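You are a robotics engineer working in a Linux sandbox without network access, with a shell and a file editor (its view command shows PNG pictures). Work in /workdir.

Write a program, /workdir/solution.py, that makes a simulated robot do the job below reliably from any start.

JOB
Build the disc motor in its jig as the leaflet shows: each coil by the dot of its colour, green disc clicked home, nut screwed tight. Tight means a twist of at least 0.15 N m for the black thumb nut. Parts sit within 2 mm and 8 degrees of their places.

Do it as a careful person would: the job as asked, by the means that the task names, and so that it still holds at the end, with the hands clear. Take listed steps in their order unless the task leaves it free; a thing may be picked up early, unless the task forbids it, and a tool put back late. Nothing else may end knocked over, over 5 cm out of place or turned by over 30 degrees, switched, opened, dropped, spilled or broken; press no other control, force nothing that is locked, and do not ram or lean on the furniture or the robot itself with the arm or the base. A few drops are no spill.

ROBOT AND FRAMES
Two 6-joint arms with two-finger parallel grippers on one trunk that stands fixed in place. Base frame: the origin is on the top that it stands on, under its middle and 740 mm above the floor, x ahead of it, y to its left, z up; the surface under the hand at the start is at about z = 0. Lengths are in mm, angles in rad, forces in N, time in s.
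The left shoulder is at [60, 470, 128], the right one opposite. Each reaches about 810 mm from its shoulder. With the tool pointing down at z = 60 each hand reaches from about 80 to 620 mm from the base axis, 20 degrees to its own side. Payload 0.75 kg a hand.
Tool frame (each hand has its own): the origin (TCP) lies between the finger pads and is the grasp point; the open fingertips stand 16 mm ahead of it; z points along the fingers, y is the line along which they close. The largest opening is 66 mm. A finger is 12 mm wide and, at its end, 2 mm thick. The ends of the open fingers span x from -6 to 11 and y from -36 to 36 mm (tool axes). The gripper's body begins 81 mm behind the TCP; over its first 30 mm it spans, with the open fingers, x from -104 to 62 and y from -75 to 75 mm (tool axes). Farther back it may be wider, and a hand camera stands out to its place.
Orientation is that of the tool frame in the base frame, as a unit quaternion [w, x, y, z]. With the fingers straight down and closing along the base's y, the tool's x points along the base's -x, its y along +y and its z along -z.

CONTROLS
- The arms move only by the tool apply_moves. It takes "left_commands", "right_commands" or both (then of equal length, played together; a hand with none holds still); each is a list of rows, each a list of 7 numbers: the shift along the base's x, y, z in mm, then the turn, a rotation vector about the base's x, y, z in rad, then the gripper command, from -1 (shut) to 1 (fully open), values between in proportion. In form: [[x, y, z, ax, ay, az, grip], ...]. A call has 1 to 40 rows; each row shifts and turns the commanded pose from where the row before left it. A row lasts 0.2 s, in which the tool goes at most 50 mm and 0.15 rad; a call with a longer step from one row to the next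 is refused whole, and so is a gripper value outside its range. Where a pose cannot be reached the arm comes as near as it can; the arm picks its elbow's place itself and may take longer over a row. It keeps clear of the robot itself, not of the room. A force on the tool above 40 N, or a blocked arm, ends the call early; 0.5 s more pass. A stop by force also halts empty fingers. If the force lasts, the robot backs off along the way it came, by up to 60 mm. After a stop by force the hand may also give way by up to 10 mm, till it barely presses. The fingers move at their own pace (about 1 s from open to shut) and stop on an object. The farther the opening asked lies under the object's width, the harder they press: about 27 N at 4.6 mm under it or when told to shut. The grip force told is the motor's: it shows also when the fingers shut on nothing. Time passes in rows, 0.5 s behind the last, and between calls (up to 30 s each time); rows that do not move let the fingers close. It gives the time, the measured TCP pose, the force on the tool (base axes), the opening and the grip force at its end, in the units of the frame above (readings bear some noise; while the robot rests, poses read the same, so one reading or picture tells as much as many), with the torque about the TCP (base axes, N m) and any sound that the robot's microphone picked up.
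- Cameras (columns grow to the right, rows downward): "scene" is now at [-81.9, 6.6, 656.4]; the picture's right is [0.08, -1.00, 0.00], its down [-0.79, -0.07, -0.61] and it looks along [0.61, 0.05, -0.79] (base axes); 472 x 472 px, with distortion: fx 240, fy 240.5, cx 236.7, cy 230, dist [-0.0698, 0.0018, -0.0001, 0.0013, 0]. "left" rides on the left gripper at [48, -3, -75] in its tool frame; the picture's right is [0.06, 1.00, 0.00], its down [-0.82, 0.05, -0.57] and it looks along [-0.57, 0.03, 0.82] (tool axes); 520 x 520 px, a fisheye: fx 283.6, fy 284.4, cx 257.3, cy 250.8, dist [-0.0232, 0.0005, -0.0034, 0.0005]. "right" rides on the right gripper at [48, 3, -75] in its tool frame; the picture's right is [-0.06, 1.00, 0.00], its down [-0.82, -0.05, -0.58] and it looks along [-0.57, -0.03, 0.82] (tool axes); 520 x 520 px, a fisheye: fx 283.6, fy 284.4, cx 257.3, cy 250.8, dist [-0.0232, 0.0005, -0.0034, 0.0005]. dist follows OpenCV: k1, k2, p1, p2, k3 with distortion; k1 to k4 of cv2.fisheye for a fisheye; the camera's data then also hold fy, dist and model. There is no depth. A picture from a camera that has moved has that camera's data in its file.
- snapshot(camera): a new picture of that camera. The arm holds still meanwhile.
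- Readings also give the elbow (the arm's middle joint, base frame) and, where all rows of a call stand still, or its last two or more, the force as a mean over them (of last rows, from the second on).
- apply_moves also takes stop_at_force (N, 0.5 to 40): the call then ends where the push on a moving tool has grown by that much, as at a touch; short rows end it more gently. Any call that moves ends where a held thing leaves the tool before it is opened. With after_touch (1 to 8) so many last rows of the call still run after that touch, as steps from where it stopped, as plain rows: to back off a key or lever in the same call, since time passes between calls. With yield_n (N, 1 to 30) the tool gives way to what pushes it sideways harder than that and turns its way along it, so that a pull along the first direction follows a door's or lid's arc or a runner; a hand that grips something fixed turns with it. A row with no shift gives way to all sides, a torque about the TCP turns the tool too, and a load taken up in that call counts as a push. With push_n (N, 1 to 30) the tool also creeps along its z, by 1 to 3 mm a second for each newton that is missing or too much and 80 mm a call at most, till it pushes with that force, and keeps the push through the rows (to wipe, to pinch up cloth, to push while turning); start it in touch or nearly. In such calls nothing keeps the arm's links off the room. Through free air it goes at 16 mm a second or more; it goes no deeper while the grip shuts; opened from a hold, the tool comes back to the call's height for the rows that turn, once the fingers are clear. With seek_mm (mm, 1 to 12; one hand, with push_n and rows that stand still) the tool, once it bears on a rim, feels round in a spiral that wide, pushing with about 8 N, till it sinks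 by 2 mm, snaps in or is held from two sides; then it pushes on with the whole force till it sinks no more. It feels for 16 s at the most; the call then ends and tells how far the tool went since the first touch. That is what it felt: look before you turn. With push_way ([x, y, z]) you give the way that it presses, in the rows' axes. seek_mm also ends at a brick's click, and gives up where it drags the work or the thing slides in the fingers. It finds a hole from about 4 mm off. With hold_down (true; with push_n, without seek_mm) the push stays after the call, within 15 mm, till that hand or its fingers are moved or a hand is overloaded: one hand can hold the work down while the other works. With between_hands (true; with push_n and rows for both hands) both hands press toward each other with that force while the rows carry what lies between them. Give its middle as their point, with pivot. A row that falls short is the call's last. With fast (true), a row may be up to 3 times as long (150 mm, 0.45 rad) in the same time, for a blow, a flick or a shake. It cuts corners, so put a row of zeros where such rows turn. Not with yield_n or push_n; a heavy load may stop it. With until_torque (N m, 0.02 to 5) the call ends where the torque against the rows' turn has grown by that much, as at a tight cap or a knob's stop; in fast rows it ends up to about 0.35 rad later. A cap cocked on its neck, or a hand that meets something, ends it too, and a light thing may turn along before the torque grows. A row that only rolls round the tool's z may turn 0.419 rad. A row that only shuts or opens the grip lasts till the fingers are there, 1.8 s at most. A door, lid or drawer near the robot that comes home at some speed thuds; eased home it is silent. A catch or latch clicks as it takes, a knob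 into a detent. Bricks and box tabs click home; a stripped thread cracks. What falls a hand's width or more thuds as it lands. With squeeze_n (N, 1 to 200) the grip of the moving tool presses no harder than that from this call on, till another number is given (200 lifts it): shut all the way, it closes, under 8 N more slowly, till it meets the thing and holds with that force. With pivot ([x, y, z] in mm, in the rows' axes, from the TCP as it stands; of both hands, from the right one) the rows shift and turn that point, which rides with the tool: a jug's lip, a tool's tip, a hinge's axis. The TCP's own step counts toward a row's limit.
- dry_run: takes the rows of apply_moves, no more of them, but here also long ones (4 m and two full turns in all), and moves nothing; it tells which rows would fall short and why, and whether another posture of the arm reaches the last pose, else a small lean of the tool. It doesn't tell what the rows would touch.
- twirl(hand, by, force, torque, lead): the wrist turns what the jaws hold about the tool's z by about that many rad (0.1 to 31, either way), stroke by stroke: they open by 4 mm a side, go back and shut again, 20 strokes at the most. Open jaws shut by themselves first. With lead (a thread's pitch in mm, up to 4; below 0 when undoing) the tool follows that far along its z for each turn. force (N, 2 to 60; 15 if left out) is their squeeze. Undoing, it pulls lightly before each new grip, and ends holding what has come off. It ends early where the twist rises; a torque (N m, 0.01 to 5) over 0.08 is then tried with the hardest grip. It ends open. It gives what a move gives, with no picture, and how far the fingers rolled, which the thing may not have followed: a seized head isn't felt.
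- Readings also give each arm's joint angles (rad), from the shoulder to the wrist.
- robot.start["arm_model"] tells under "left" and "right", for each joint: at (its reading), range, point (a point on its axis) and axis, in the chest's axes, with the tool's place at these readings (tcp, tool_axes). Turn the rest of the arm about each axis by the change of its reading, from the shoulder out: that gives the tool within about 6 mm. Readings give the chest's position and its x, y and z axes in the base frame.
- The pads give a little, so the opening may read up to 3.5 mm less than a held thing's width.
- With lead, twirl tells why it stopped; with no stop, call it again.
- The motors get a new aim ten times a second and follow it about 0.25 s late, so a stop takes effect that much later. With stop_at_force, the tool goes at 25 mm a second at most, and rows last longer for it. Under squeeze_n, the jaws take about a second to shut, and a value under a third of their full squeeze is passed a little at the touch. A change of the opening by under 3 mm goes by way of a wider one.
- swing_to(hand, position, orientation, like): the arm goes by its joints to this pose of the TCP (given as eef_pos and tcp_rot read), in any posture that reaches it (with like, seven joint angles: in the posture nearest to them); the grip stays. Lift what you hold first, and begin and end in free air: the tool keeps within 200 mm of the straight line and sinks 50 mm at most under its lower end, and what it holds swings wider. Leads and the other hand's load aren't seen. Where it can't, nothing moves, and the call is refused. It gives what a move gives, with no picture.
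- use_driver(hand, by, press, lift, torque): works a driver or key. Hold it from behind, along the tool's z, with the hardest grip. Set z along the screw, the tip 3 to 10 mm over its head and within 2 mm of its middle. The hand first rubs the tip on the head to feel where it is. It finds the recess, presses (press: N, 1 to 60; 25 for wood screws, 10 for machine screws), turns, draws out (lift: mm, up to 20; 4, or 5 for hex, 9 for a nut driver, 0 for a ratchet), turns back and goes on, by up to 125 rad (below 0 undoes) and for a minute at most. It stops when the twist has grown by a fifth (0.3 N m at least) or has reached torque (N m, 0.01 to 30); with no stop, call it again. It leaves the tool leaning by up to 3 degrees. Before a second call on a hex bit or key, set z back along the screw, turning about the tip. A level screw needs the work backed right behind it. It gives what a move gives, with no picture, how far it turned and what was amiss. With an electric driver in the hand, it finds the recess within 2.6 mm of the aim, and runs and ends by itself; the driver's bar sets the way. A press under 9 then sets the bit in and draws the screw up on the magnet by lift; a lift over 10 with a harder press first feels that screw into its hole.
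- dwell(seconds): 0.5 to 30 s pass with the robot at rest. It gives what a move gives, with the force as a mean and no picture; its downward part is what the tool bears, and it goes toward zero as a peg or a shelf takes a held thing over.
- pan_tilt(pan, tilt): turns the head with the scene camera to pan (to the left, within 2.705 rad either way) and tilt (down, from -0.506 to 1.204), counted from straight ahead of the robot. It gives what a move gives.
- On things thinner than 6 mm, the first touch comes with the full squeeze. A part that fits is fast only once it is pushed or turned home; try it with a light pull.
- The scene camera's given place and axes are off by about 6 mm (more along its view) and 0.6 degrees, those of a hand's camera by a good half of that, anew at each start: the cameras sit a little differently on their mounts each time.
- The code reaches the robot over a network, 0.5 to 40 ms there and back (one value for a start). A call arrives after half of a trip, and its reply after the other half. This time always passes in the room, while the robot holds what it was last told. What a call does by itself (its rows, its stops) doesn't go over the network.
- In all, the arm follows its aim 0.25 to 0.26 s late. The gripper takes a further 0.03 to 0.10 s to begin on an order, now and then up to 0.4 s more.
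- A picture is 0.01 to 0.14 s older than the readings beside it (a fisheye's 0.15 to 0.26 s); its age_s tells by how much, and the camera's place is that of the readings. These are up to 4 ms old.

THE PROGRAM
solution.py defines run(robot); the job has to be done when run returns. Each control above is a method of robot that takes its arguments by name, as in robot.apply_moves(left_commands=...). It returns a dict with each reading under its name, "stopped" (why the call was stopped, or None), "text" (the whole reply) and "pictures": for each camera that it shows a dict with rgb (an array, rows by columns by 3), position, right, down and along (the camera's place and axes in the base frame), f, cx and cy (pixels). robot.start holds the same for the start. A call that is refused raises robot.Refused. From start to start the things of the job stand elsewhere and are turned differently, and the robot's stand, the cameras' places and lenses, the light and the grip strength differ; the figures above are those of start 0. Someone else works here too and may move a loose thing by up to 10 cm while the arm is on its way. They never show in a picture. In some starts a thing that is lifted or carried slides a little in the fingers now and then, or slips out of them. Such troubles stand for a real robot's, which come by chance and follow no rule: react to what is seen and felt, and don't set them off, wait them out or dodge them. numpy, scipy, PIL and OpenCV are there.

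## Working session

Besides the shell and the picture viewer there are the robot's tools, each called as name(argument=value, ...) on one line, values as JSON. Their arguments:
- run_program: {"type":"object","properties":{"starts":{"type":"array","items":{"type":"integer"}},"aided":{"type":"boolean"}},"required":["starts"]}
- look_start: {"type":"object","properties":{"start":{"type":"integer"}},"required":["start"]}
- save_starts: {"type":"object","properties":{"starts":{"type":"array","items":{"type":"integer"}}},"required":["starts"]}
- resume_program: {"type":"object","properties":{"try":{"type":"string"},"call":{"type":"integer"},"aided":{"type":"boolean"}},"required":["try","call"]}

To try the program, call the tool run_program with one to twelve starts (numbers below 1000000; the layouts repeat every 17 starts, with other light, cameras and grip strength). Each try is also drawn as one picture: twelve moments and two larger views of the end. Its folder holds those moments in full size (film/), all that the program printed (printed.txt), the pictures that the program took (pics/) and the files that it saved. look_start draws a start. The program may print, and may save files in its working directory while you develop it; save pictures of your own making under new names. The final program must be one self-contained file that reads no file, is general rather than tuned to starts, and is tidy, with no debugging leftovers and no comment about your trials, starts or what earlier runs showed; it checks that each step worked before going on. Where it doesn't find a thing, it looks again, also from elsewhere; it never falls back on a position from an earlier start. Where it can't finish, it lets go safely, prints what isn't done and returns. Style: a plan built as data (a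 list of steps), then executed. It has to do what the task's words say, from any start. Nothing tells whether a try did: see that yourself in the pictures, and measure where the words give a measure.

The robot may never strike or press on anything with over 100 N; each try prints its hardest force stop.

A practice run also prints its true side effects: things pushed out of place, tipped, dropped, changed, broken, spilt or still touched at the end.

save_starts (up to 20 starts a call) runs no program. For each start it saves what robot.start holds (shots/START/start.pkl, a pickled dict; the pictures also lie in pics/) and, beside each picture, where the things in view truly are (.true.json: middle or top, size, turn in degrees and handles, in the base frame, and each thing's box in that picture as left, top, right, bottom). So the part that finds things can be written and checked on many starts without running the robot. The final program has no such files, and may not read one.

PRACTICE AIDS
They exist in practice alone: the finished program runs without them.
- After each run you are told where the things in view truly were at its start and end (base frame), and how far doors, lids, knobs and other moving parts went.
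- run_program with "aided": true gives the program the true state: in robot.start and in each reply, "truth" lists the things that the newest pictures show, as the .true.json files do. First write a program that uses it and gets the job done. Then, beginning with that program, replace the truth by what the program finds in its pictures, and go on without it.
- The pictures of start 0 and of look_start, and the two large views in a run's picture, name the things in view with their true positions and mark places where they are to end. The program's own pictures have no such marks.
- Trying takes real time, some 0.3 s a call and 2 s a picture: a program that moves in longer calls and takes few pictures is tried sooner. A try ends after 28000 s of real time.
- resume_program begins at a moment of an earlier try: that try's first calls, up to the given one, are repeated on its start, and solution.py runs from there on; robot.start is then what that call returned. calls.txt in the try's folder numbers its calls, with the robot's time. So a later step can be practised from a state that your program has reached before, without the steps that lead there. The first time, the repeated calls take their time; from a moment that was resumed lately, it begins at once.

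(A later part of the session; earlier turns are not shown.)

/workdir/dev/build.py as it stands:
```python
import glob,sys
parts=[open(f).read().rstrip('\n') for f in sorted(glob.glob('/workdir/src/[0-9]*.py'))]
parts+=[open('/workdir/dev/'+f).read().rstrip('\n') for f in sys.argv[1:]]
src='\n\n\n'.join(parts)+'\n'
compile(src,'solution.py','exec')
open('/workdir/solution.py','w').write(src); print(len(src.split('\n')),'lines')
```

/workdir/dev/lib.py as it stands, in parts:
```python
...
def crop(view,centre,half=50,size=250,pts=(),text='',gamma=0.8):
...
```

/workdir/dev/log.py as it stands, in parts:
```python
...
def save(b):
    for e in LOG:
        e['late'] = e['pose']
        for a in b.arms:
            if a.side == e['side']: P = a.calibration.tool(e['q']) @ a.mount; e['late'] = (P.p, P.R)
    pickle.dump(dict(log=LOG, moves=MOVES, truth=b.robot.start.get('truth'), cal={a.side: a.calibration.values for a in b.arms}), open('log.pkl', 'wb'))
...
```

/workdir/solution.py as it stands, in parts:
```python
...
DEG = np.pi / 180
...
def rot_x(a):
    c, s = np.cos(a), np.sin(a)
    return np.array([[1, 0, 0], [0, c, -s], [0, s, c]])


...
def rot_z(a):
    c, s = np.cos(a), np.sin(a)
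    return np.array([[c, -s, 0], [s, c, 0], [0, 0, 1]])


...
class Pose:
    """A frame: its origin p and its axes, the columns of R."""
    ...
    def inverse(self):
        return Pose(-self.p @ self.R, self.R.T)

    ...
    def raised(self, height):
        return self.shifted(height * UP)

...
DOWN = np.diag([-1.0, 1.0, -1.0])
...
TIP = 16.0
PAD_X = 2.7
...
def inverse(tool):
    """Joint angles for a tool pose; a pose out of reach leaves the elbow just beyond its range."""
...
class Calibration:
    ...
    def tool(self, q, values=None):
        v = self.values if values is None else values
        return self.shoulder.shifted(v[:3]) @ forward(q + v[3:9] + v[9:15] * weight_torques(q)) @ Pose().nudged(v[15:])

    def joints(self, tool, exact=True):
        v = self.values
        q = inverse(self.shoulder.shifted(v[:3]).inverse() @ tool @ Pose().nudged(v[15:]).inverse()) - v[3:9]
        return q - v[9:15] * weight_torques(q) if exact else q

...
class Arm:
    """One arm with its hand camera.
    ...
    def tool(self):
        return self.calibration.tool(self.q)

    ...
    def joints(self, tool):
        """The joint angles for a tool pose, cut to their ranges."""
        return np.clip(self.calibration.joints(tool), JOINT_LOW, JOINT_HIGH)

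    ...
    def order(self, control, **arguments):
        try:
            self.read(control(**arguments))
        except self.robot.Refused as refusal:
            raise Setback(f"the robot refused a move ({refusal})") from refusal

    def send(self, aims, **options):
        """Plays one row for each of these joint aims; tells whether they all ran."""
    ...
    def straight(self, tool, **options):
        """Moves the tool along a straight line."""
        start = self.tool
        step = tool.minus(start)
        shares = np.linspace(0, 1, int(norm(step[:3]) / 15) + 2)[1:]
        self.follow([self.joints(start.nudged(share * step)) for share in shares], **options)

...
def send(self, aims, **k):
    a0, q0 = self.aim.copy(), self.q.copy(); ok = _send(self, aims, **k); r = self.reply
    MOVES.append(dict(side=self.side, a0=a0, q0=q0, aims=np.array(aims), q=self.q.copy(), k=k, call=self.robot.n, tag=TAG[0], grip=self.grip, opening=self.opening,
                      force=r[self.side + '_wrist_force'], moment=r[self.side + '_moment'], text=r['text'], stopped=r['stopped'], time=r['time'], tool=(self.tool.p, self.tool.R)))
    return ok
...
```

```bash
cd /workdir; ls runs/036_start124 runs/036_start124/film; for r in runs/036_*; do echo $r $(grep -E "click|stroke True" $r/notes.txt | cut -c1-60 | tr '\n' '|') $(grep wind $r/notes.txt | tail -1 | cut -c1-30); done
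```

```text
runs/036_start124:
calls.txt
film
film.png
log.pkl
notes.txt
pics
printed.txt
solution.py
states.pkl

runs/036_start124/film:
00_0s.png
01_26s.png
02_73s.png
03_109s.png
04_146s.png
05_206s.png
06_273s.png
07_380s.png
08_472s.png
09_587s.png
10_812s.png
11_883s.png
runs/036_start115 280 click 10 True [ 0. 0.5 43.6]| 476 stroke True 5.21 0.32 [-0.9 -0.8 92.3] 1.54 26.3 773.3| 476 wind 2.71 0.32 [-0.9 -0.
runs/036_start116 270 click 10 True [-0.2 -0. 44.2]| 468 stroke True 0.33 0.32 [-0. -0.6 92.1] 1.44 26.4 729.1| 468 wind -2.18 0.32 [-0. -0
runs/036_start117 256 click 10 True [ 0.4 0.1 43.9]| 447 stroke True 0.61 0.33 [ 1.4 -0.7 91.2] 0.21 26.5 760.4| 447 wind -1.87 0.33 [ 1.4 -0
runs/036_start118 301 click 10 True [-0.3 0.1 43.1]| 491 stroke True 5.17 0.31 [-0.7 1.6 92.1] 0.46 26.4 778.8| 491 wind 2.67 0.31 [-0.7 1.
runs/036_start119 215 click 10 True [ 0. -0. 43.9]| 425 stroke True 4.36 0.19 [ 0.3 1.5 93.5] 1.45 26.3 720.7| 425 wind 1.86 0.19 [ 0.3 1.
runs/036_start120 242 click 10 True [ 0.4 0.1 44. ]| 452 stroke True 0.17 0.31 [ 0.3 -0.7 91.6] 0.46 26.0 780.8| 452 wind -2.33 0.31 [ 0.3 -0
runs/036_start121 323 click 10 True [ 0.3 0.2 44. ]| 516 stroke True 0.59 0.32 [-0.5 -0. 91.7] 0.52 26.1 850.4| 516 wind -1.9 0.32 [-0.5 -0.
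runs/036_start122 258 click 10 True [ 0. -0.2 43.7]| 453 stroke True 0.38 0.32 [-0.1 -0.6 91.6] 0.98 26.2 744.1| 453 wind -2.1 0.32 [-0.1 -0.
runs/036_start123 291 click 10 True [-0.2 -0.4 43.9]| 526 stroke True 0.48 0.38 [-0.7 -0.6 91.2] 1.32 26.3 891.2| 526 wind -2.02 0.38 [-0.7 -0
runs/036_start124 310 click 10 True [-0.1 0.3 43.4]| 526 stroke True 0.36 0.31 [ 0.2 -0.4 91.7] 0.45 26.0 872.0| 526 wind -2.11 0.31 [ 0.2 -0
runs/036_start125 260 click 10 True [-0.3 0.1 44. ]| 457 stroke True 0.35 0.3 [-0.3 -0.1 90.2] 1.14 26.0 750.5| 457 wind -2.12 0.3 [-0.3 -0.
runs/036_start126 234 click 10 True [-0. 0. 43.9]| 424 stroke True 5.21 0.31 [-0.8 -2. 91.6] 2.05 26.2 696.8| 424 wind 2.73 0.31 [-0.8 -2.
```

View /workdir/runs/036_start124/film.png

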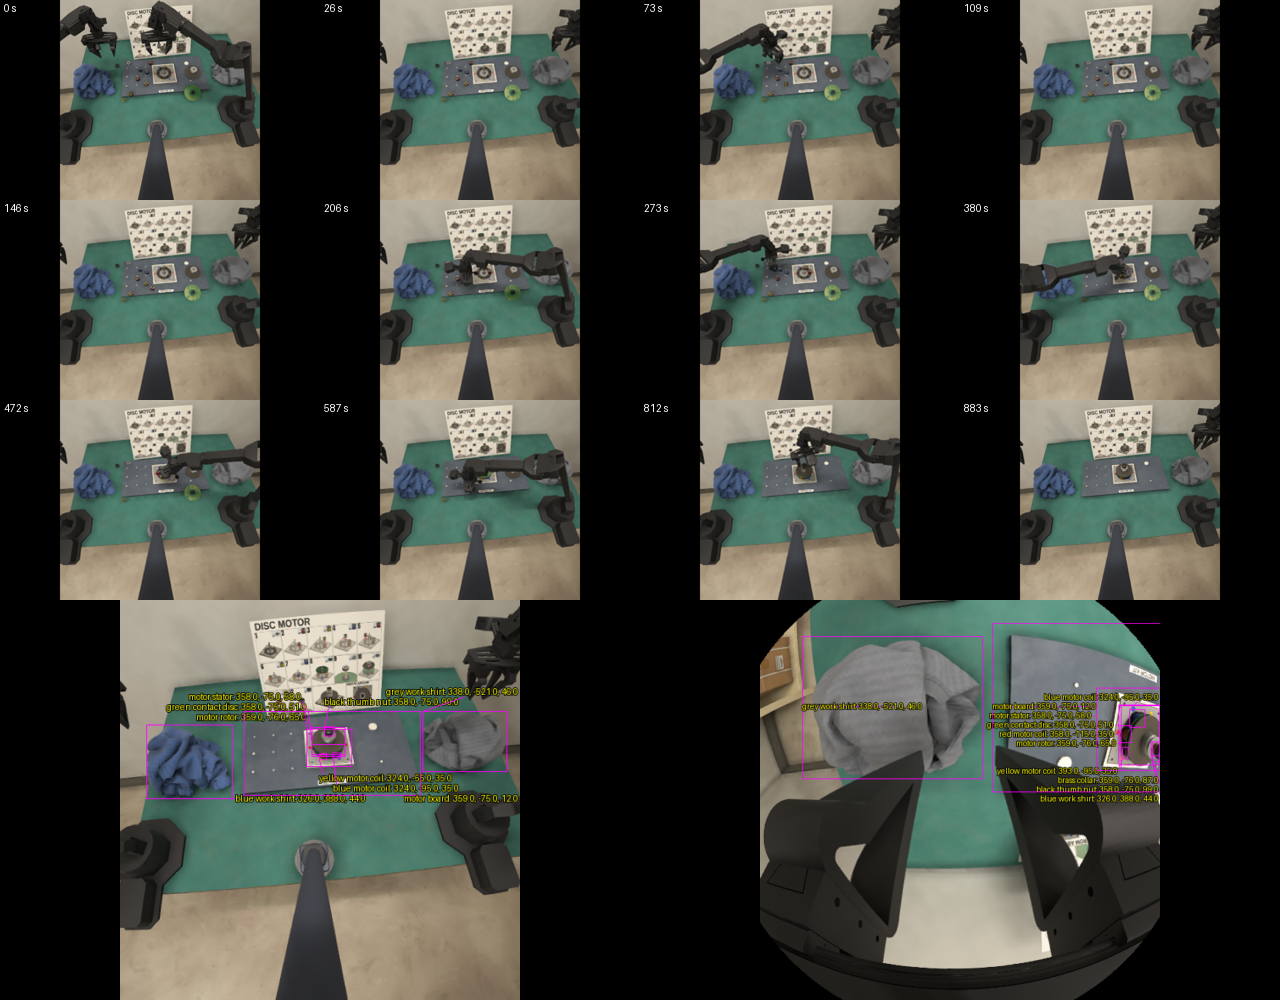

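```bash
cd /workdir && grep -E "stroke|wind|centred|SEEK" runs/036_start119/notes.txt | tail -40 | cut -c1-150; echo; grep -E "stroke|wind|centred|SEEK" runs/036_start120/notes.txt | tail -22 | cut -c1-150
```

```text
  345 SEEK stopped in row 1 (left hand): the force on the tool changed by as much as was asked; the commanded pose now lies on the row's line, as far 
  347 SEEK stopped in row 3 (left hand): the force on the tool changed by as much as was asked; the commanded pose now lies on the row's line, as far 
  357 stroke False 3.51 0.07 [-0.9  0.5 96.3] 1.06 26.5 577.2
  362 centred 0.02 [ 0.2 -0.7 97.5] 584.5
  364 stroke False 4.98 0.06 [-0.3  0.9 97.5] 1.02 26.8 596.7
  370 centred -0.0 [-0.7  0.9 96.5] 604.4
  372 stroke False 4.98 0.08 [-0.5  0.9 96. ] 1.31 26.3 613.5
  379 centred 0.03 [ 0.1 -0.5 94.7] 622.1
  381 stroke False 4.99 0.05 [ 0.2  0.3 94.5] 1.34 26.8 632.0
  388 centred -0.01 [-0.9  0.5 94.8] 640.6
  390 stroke False 4.99 0.07 [ 0.9  0.1 94.4] 1.63 26.3 650.9
  396 centred 0.06 [-0.8  1.  92.4] 659.0
  398 stroke False 4.98 0.05 [-1.   0.9 94.3] 0.45 26.8 670.1
  401 centred 0.02 [-0.1  0.7 92.2] 675.7
  403 stroke False 4.99 0.06 [-1.4  1.2 91.9] 1.28 26.3 687.2
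  407 centred 0.03 [ 0.1 -0.2 92.5] 694.0
  411 wind 1.51 0.23 [ 0.   1.4 93.1]
  413 wind 1.56 0.21 [-0.   1.7 93.2]
  415 wind 1.6 0.26 [-0.   1.6 93.2]
  417 wind 1.66 0.25 [ 0.2  1.5 93.1]
  419 wind 1.71 0.08 [-0.   1.4 93.2]
  421 wind 1.76 0.13 [ 0.6  1.6 93.3]
  423 wind 1.81 0.14 [ 0.4  1.5 93.4]
  425 wind 1.86 0.19 [ 0.3  1.5 93.5]
  425 stroke True 4.36 0.19 [ 0.3  1.5 93.5] 1.45 26.3 720.7

  400 stroke False 4.99 0.06 [-0.1 -1.4 94.6] 0.34 26.8 679.4
  406 centred 0.04 [-0.6 -1.  94.6] 687.2
  408 stroke False 4.98 0.06 [-0.4 -1.1 94.1] 0.18 26.0 697.9
  411 centred 0.03 [ 0.3 -0.7 94.3] 703.5
  413 stroke False 4.99 0.06 [-0.2 -0.8 93.8] 0.26 26.8 714.9
  416 centred 0.05 [-0.8 -1.1 93.9] 720.3
  418 stroke False 4.99 0.08 [-0.5 -0.7 92.9] 0.36 26.0 730.2
  422 centred 0.01 [-0.8 -1.1 91.7] 736.8
  426 wind 2.47 0.24 [-0.2 -0.6 91.2]
  428 wind 2.52 0.23 [-0.1 -0.6 91.2]
  430 wind 2.57 0.21 [-0.1 -0.6 91. ]
  432 wind 2.62 0.23 [-0.1 -0.6 91.1]
  434 wind 2.67 0.25 [ 0.  -0.3 91.1]
  436 wind 2.72 0.22 [-0.2 -0.8 91.1]
  438 wind 2.77 0.23 [-0.3 -1.2 91. ]
  440 wind 2.83 -0.1 [-0.  -0.7 91. ]
  440 stroke False 5.33 -0.1 [-0.  -0.7 91. ] 0.59 26.4 765.8
  444 centred 0.03 [-0.7 -1.5 91.7] 772.3
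  448 wind -2.42 0.18 [ 0.7 -0.5 91.6]
  450 wind -2.38 0.26 [ 0.5 -0.5 91.6]
  452 wind -2.33 0.31 [ 0.3 -0.7 91.6]
  452 stroke True 0.17 0.31 [ 0.3 -0.7 91.6] 0.46 26.0 780.8
```

```bash
cd /workdir && for r in runs/*; do n=${r##*start}; if [[ $n =~ ^[0-9]+$ ]] && (( n % 17 == 8 )); then echo "== $r $(wc -l < $r/calls.txt) calls; $(wc -l < $r/solution.py) lines"; tail -3 $r/calls.txt | cut -c1-200; tail -5 $r/printed.txt | cut -c1-250; fi; done; ls shots
```

```text
== runs/010_start8 413 calls; 906 lines
411 359.6 s apply_moves
412 360.3 s apply_moves
413 361.0 s apply_moves
== runs/018_start8 2 calls; 12 lines
1 2.6 s apply_moves
2 2.6 s snapshot
    ~~^^^^^^^^^^^^^^^^^^^^^^
  File "solution.py", line 4, in go
    print(r['right_eef_pos'], [(t['centre'], t['top_z']) for t in r['truth'] if 'grey' in t['name']])
          ~^^^^^^^^^^^^^^^^^
KeyError: 'right_eef_pos'
== runs/019_start8 16 calls; 12 lines
14 13.8 s snapshot
15 15.1 s apply_moves
16 15.1 s snapshot
[392.7, -469.1, 235.6] [([327.0, -418.0, 62.0], 225.0)]
[394.6, -469.1, 202.9] [([325.0, -420.0, 52.0], 192.0)]
[394.3, -469.2, 201.8] [([326.0, -420.0, 51.0], 187.0)]
[274.3, -468.6, 233.5] [([305.0, -418.0, 57.0], 219.0)]
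[268.1, -468.3, 307.4] [([297.0, -416.0, 83.0], 293.0)]
== runs/020_start8 16 calls; 11 lines
14 14.0 s snapshot
15 20.9 s apply_moves
16 20.9 s snapshot
[393.0, -469.6, 216.1] [([327.0, -419.0, 58.0], 213.0)] 
[393.1, -469.9, 213.5] [([327.0, -419.0, 57.0], 210.0)] 
[388.8, -471.7, 223.0] [([327.0, -419.0, 58.0], 220.0)] 
[383.8, -469.8, 224.9] [([325.0, -419.0, 58.0], 222.0)] 
[384.4, -471.6, 225.9] [([324.0, -419.0, 59.0], 224.0)] 
== runs/021_start8 21 calls; 15 lines
19 26.6 s apply_moves
20 26.6 s snapshot
21 26.6 s snapshot
[453.0, -510.4, 168.7] [([342.0, -426.0, 51.0], 163.0)] 
[455.0, -516.2, 18.6] [([348.0, -425.0, 36.0], 105.0)] 
[450.7, -511.2, 157.8] [([344.0, -426.0, 46.0], 151.0)] 
[455.4, -535.1, 19.3] [([350.0, -428.0, 36.0], 103.0)] 
[449.4, -510.4, 146.6] [([346.0, -424.0, 44.0], 136.0)] 
== runs/022_start8 37 calls; 1306 lines
35 45.4 s snapshot
36 49.4 s apply_moves
37 49.4 s snapshot
['left']
== runs/026_start8 235 calls; 1832 lines
233 389.8 s apply_moves
234 389.8 s snapshot
235 398.6 s apply_moves
Stopped at the green disc: there is no way to take it as it lies.
Not done: green disc, bearing, rotor, collar, nut
3684 s; 87 SETBACK there is no way to go on with it as it ; 198 SETBACK there is no way to take it as it lies; 200 SETBACK there is no way to take it as it lies; 206 SETBACK there is no way to take it as it lies; 212 SETBACK there is no way to take i
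== runs/028_start25 147 calls; 1894 lines
145 230.0 s apply_moves
146 230.9 s apply_moves
147 232.0 s apply_moves
    if _time.time() - T0 > CAP: raise TimeoutError('dev cap')
                                ^^^^^^^^^^^^^^^^^^^^^^^^^^^^^
TimeoutError: dev cap

2703 s; 55 SETBACK it is no longer where it was seen ; seeks 2
== runs/031_start42 484 calls; 1986 lines
482 911.8 s apply_moves
483 911.8 s snapshot
484 916.5 s apply_moves
    result = getattr(arr, method)(*args, **kwds)
numpy._core._exceptions._UFuncOutputCastingError: Cannot cast ufunc 'multiply' output from dtype('float64') to dtype('bool') with casting rule 'same_kind'

10749 s; 134 it slid in the fingers; 264 it is not between the finger; 269 there is no way to take it a; 325 the left arm was stopped on  ; seeks 3
0
1
10
11
12
13
14
15
16
2
3
4
5
6
7
8
9
```

```bash
cd /workdir && for r in 019 020 021; do cat runs/${r}_start8/solution.py; cat runs/${r}_start8/printed.txt; done; tail -30 runs/031_start42/notes.txt | cut -c1-170; grep STEP runs/031_start42/notes.txt
```

```text
def run(robot):
    def go(rows, **k):
        m = robot.apply_moves(right_commands=rows, **k); r = robot.snapshot(camera='scene')
        print(m['right_eef_pos'], [(t['centre'], t['top_z']) for t in r['truth'] if 'grey' in t['name']])
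    go([[0,0,0,0,0,0,1]]*10)
    go([[0,0,0,0,0,0,-1]]*3)
    go([[0,0,0,0,0,0,1]]*3)
    go([[0,0,40,0,0,0,1]]+[[0,0,0,0,0,0,1]]*3, fast=True)
    go([[0,0,-10,0,0,0,1]]*4)
    go([[0,0,0,0,0,0.4,1]]*3+[[0,0,0,0,0,-0.4,1]]*6+[[0,0,0,0,0,0.4,1]]*3)
    go([[-40,0,10,0,0,0,1]]*3+[[0,0,0,0,0,0,1]]*3)
    go([[0,0,80,0,0,0,1]]+[[0,0,0,0,0,0,1]]*3, fast=True)
[393.3, -469.1, 201.9] [([322.0, -420.0, 55.0], 192.0)]
[393.9, -469.1, 201.8] [([324.0, -424.0, 55.0], 192.0)]
[393.6, -469.0, 201.8] [([322.0, -420.0, 53.0], 191.0)]
[392.7, -469.1, 235.6] [([327.0, -418.0, 62.0], 225.0)]
[394.6, -469.1, 202.9] [([325.0, -420.0, 52.0], 192.0)]
[394.3, -469.2, 201.8] [([326.0, -420.0, 51.0], 187.0)]
[274.3, -468.6, 233.5] [([305.0, -418.0, 57.0], 219.0)]
[268.1, -468.3, 307.4] [([297.0, -416.0, 83.0], 293.0)]
def run(robot):
    def go(rows, **k):
        m = robot.apply_moves(right_commands=rows, **k); r = robot.snapshot(camera='scene')
        print(m['right_eef_pos'], [(t['centre'], t['top_z']) for t in r['truth'] if 'grey' in t['name']], m['stopped'] or '')
    Z = [[0,0,0,0,0,0,1]]
    for ax in ((0,0.13,0),(0,-0.13,0),(0.13,0,0),(-0.13,0,0)):
        go([[0,0,3,*ax,1]]*9+Z*2+[[0,0,-3,*[-a for a in ax],1]]*9)
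    go(([[0,0,-50,0,0,0,1]]+Z+[[0,0,100,0,0,0,1]]+Z+[[0,0,-50,0,0,0,1]])*2+Z*2, fast=True)
    go(([[0,0,0,0,0,0.44,1]]*2+[[0,0,0,0,0,-0.44,1]]*2)*3+Z*2, fast=True)
    go(([[-60,0,-40,0,0,0,1]]+Z+[[110,0,80,0,0,0,1]]+Z+[[-50,0,-40,0,0,0,1]])*2+Z*2, fast=True)
    go([[-10,0,-15,0,0,0,1]]*8+[[0,0,0,0,0,0,-1]]*2+Z*2+[[10,0,15,0,0,0,1]]*8)
[393.1, -468.9, 215.2] [([323.0, -418.0, 59.0], 210.0)] 
[392.8, -469.1, 216.3] [([327.0, -419.0, 59.0], 214.0)] 
[393.7, -468.9, 216.4] [([328.0, -418.0, 60.0], 218.0)] 
[393.0, -469.6, 216.1] [([327.0, -419.0, 58.0], 213.0)] 
[393.1, -469.9, 213.5] [([327.0, -419.0, 57.0], 210.0)] 
[388.8, -471.7, 223.0] [([327.0, -419.0, 58.0], 220.0)] 
[383.8, -469.8, 224.9] [([325.0, -419.0, 58.0], 222.0)] 
[384.4, -471.6, 225.9] [([324.0, -419.0, 59.0], 224.0)] 
def run(robot):
    def mv(rows, **k): return robot.apply_moves(right_commands=rows, **k)
    def go(rows, **k):
        m = mv(rows, **k); r = robot.snapshot(camera='scene'); robot.snapshot(camera='right')
        print(m['right_eef_pos'], [(t['centre'], t['top_z']) for t in r['truth'] if 'grey' in t['name']], (m['stopped'] or '')[:30])
    Z = [[0,0,0,0,0,0,1]]
    mv([[5,-4,-17,0,0,0,1]]*10)
    go(Z*8+[[5,0,0,0,0,0,1]]*6+[[-5,0,0,0,0,0,1]]*6, push_n=15)
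    go([[0,0,20,0,0,0,1]]*8+Z*2)
    mv([[0,0,-18,0,0,0,1]]*8)
    go(Z*8+[[0,-5,0,0,0,0,1]]*6+[[0,5,0,0,0,0,1]]*6, push_n=15)
    go([[0,0,20,0,0,0,1]]*8+Z*2)
    mv([[0,0,-18,0,0,0,-1]]*8)
    go([[0,0,0,0,0,0,-1]]*8+Z*8, push_n=25)
    go([[0,0,20,0,0,0,1]]*8+Z*2)
[450.5, -509.5, 19.2] [([341.0, -426.0, 39.0], 112.0)] stopped in row 13 (right hand)
[453.0, -510.4, 168.7] [([342.0, -426.0, 51.0], 163.0)] 
[455.0, -516.2, 18.6] [([348.0, -425.0, 36.0], 105.0)] 
[450.7, -511.2, 157.8] [([344.0, -426.0, 46.0], 151.0)] 
[455.4, -535.1, 19.3] [([350.0, -428.0, 36.0], 103.0)] 
[449.4, -510.4, 146.6] [([346.0, -424.0, 44.0], 136.0)] 
  428 held [ 0.   0.1  0.2 -0.  -0.1  0. ] 0.78 20.4
  431 settled [ 0.3  0.2 25.4  0.4  0.2  0.3]
  431    at [ 0.3  0.2 25.4  0.4  0.2  0.3]
  432    at [ 1.  -0.3 12.2  1.6  0.6  0.2]
  433    at [ 0.7 -1.2  7.7 -0.1 -0.2 -0.1]
  434    at [ 0.6 -1.  -0.4  0.5 -0.  -0.3]
  436 held [ 0.2  0.  -0.3  0.  -0.6 -0. ] 0.8 20.4
  436    at [ 0.4 -0.6 -0.1 -0.1 -0.2 -0.3]
  440 check [ 0.4  0.5  0.4 -0.4 -0.2 -0. ] 0.67
  440 STEP nut 9519
  444 seen nut [ 27.9 309.3   6.6] 178.73 0.73 True
  444 == nut left 13.8 slant 154.74 False [ 27.9 309.3   6.6] [ 30. 210.  28.]
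  446 hover [-0.4  0.5  2.6  0.  -0.   0. ] 0.69
  450 at part [ 1.4 -0.3 -2.1  0.2 -0.7  0.1]
  453 held [-0.2 -0.6 -2.1 -0.   0.  -0. ] 0.72 26.3
  455 held [ 0.1  0.   0.7 -0.  -0.  -0. ] 0.67 26.3
  457 down [ 1.1  0.3 -1.   0.1  0.5  0.3]
  464 seen nut [ 26.  220.8  21.6] 1.37 0.57 True
  464 == nut left 0.38 slant 0.0 True [ 26.  220.8  21.6] [ 0.   0.  91.2]
  466 hover [ 0.2 -0.5 -0.8  0.2  0.3 -0. ] 0.49
  471 at part [ 0.   0.3 -0.3  0.1  0.2 -0.6]
  474 held [-0.1  0.1 -0.4  0.  -0.1  0. ] 0.83 25.9
  476 held [ 0.3  0.  -0.4  0.   0.2 -0. ] 0.82 25.9
  479 settled [ 0.3 -0.1 14.6 -0.6  0.3 -0.2]
  479    at [ 0.3 -0.1 14.6 -0.6  0.3 -0.2]
  480    at [ 1.3 -1.2 10.4 -0.6  0.1 -0.4]
  481 SEEK the left tool went since the first touch: [-1.2, 2.1, -3.2] | stopped in row 2 (left hand): it sank and bears again, or is held from two sides; the commanded p
  481    at [ 0.3  1.4  6.9  0.6  0.8 -0.9]
  483 held [-0.2 -0.1  0.2  0.   0.1  0. ] 0.8 25.9
  483    at [ 0.3  1.1  6.8  0.5  0.9 -0.9]
  31 STEP red coil 1100
  55 STEP yellow coil 1489
  78 STEP blue coil 1894
  98 STEP red coil 2160
  123 STEP yellow coil 2468
  172 STEP blue coil 3146
  200 STEP green disc 3625
  236 STEP bearing 4076
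  362 STEP rotor 8407
  416 STEP collar 9194
  440 STEP nut 9519
```

View /workdir/runs/021_start8/film.png

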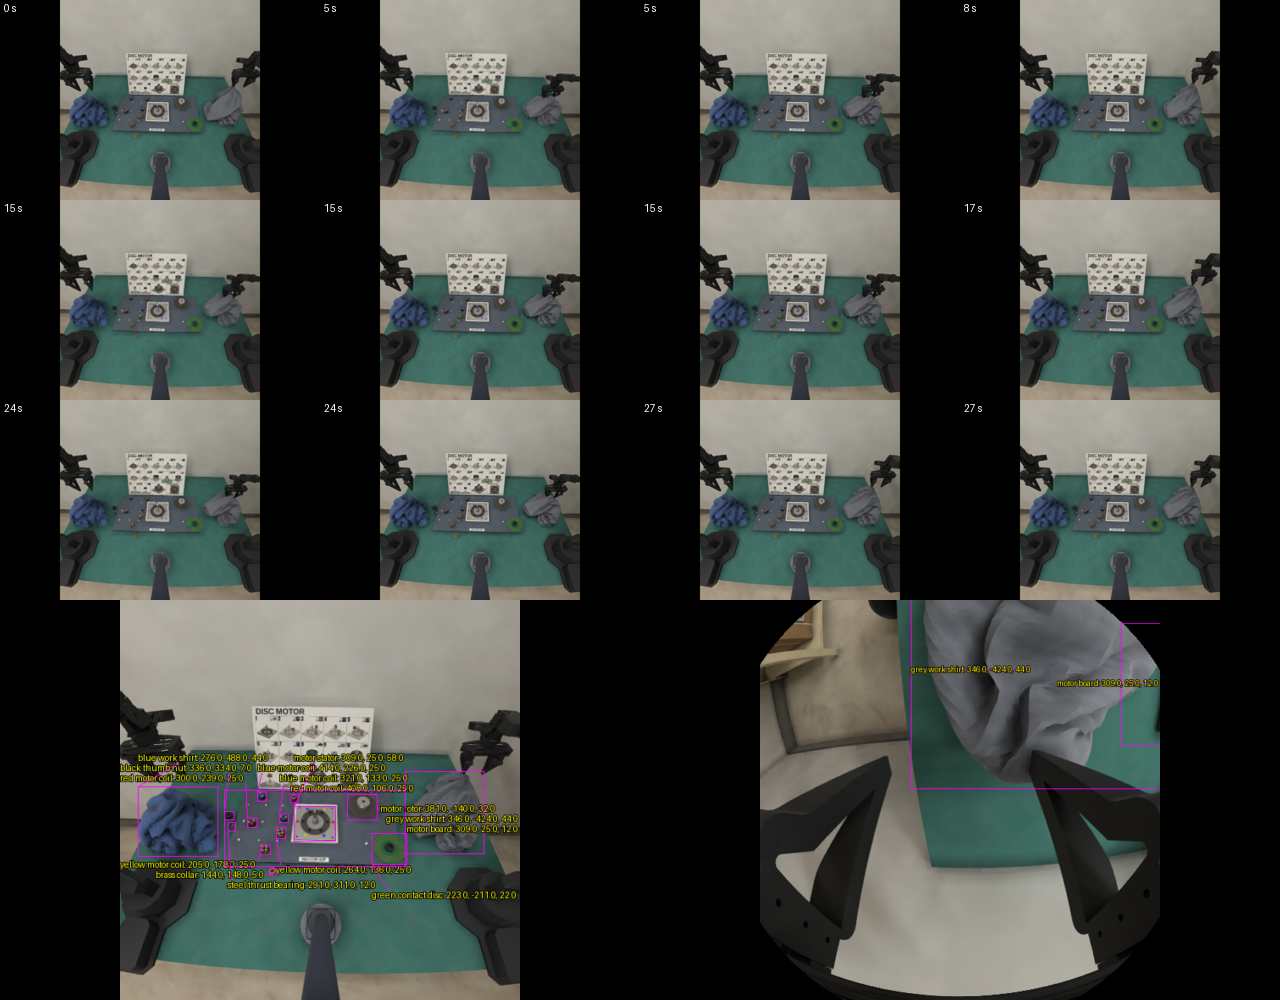

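```bash
cd /workdir && ls runs/021_start8/pics | grep png | tr '\n' ' '; python - <<'E'
from PIL import Image
import glob
fs=sorted(glob.glob('runs/021_start8/pics/*right.png'))
print(fs)
fs=(['shots/8/pics/000_right.png']+fs)[:8]
W=Image.new('RGB',(4*390,2*390))
for i,f in enumerate(fs):
    W.paste(Image.open(f).crop((130,90,390,350)).resize((390,390),Image.LANCZOS),(i%4*390,i//4*390))
W.save('pics/m1.png')
E
```

```text
000_left.png 000_right.png 000_scene.png 004_scene.png 005_right.png 007_scene.png 008_right.png 012_scene.png 013_right.png 015_scene.png 016_right.png 020_scene.png 021_right.png 023_scene.png 024_right.png ['runs/021_start8/pics/000_right.png', 'runs/021_start8/pics/005_right.png', 'runs/021_start8/pics/008_right.png', 'runs/021_start8/pics/013_right.png', 'runs/021_start8/pics/016_right.png', 'runs/021_start8/pics/021_right.png', 'runs/021_start8/pics/024_right.png']
```

View /workdir/pics/m1.png

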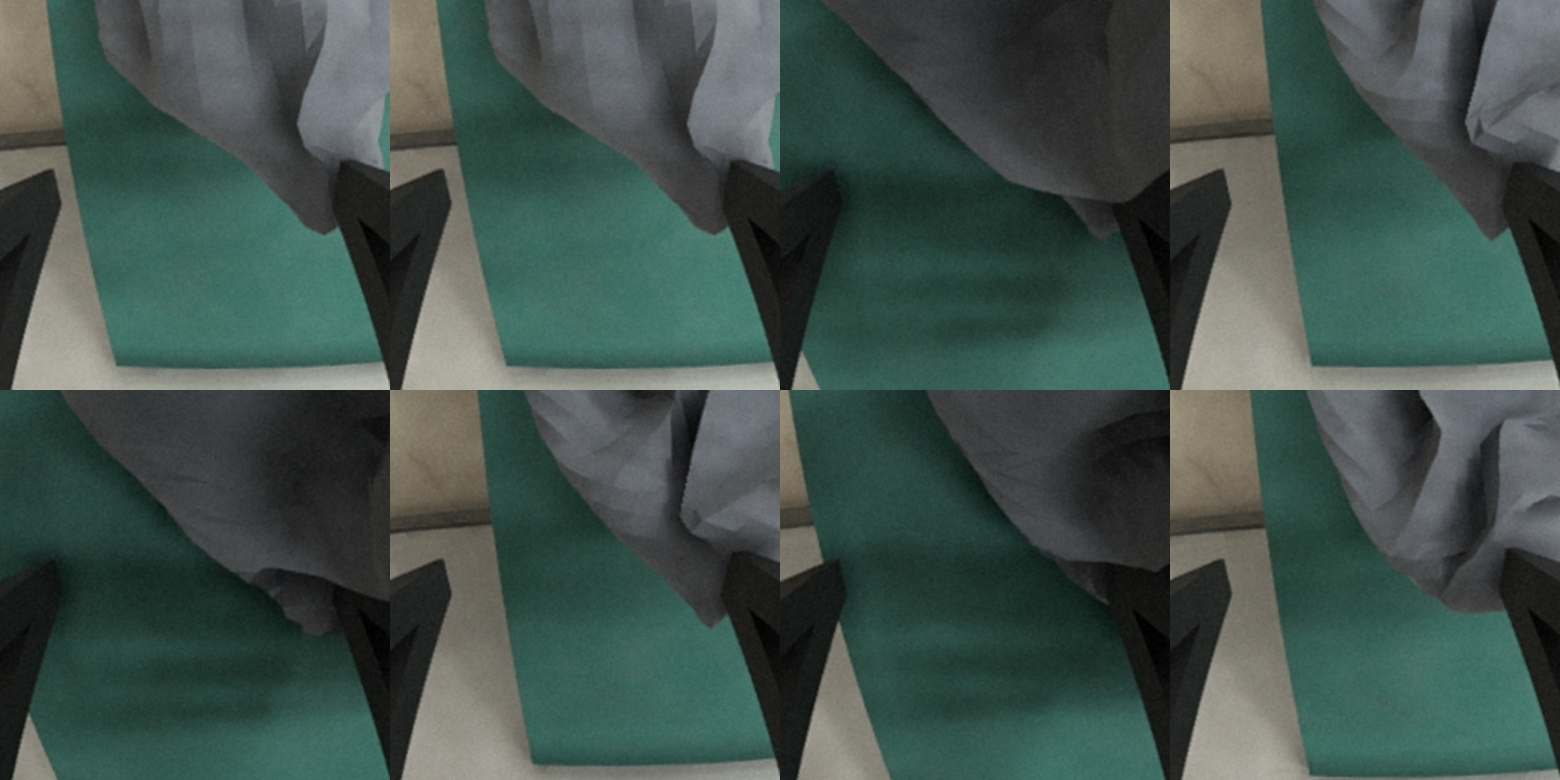

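```bash
cd /workdir && cp solution.py dev/solution_036.py && cat > dev/snag.py <<'E'
import time as _time
np.set_printoptions(precision=0, suppress=True)
def run(robot):
    T0 = _time.time()
    rng = np.random.default_rng(int(abs(sum(robot.start['pictures']['scene']['position'])) * 1000))
    arm = Arm(robot, 'right', Pose())
    def state(tag):
        r = robot.snapshot(camera='scene'); robot.snapshot(camera='right')
        t = [t for t in r['truth'] if 'grey' in t['name']][0]
        print(tag, arm.tool.p, arm.force, arm.opening, t['centre'], t['top_z'], round(_time.time() - T0))
        return t['top_z']
    def rows(k, **o):
        arm.order(robot.apply_moves, right_commands=k, **o); arm.aim = arm.q
    start = arm.tool
    for attempt in range(2):
        tilt, g0, yaw, dx = rng.choice([15, 25, 35]), rng.choice([0, 8, 20]), rng.choice([-90, -90, -120]), rng.choice([50, 80, 110])
        print('try', tilt, g0, yaw, dx)
        R = rot_z(yaw * DEG) @ rot_x(tilt * DEG) @ DOWN
        tip = Pose((PAD_X, -g0 / 2 - 1, TIP))
        at = Pose((start.p[0] + dx, start.p[1], 0), R)
        arm.grip = float(max(g0, 8))
        arm.straight(at.raised(110) @ tip.inverse())
        arm.straight(at.raised(25) @ tip.inverse(), free=False)
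        arm.send(list(np.linspace(arm.q, arm.joints(at.raised(-20) @ tip.inverse()), 6)[1:]), stop_at_force=12)
        print(' down', (arm.tool @ tip).p, arm.force)
        g = np.linspace(max(g0, 8), 66, 8)
        d = R[:, 1] * (g[1] - g[0]) / 2
        rows([[0, 0, 0, 0, 0, 0, g[0] / 33 - 1]] * 4 + [[*map(float, d), 0, 0, 0, float(x / 33 - 1)] for x in g[1:]] + [[0, 0, 0, 0, 0, 0, 1]] * 5, push_n=20, push_way=[0, 0, -1])
        arm.grip = 66.0
        state(' open ' + str(arm.reply['stopped'])[:60])
        rows([[0, 0, 25, 0, 0, 0, 1]] * 7)
        if state(' up') < 135: print('FREED'); break
        arm.send(list(np.linspace(arm.q, arm.joints(arm.tool.raised(5)), 2)[1:]))
E
python dev/build.py snag.py
```

```text
2039 lines
```

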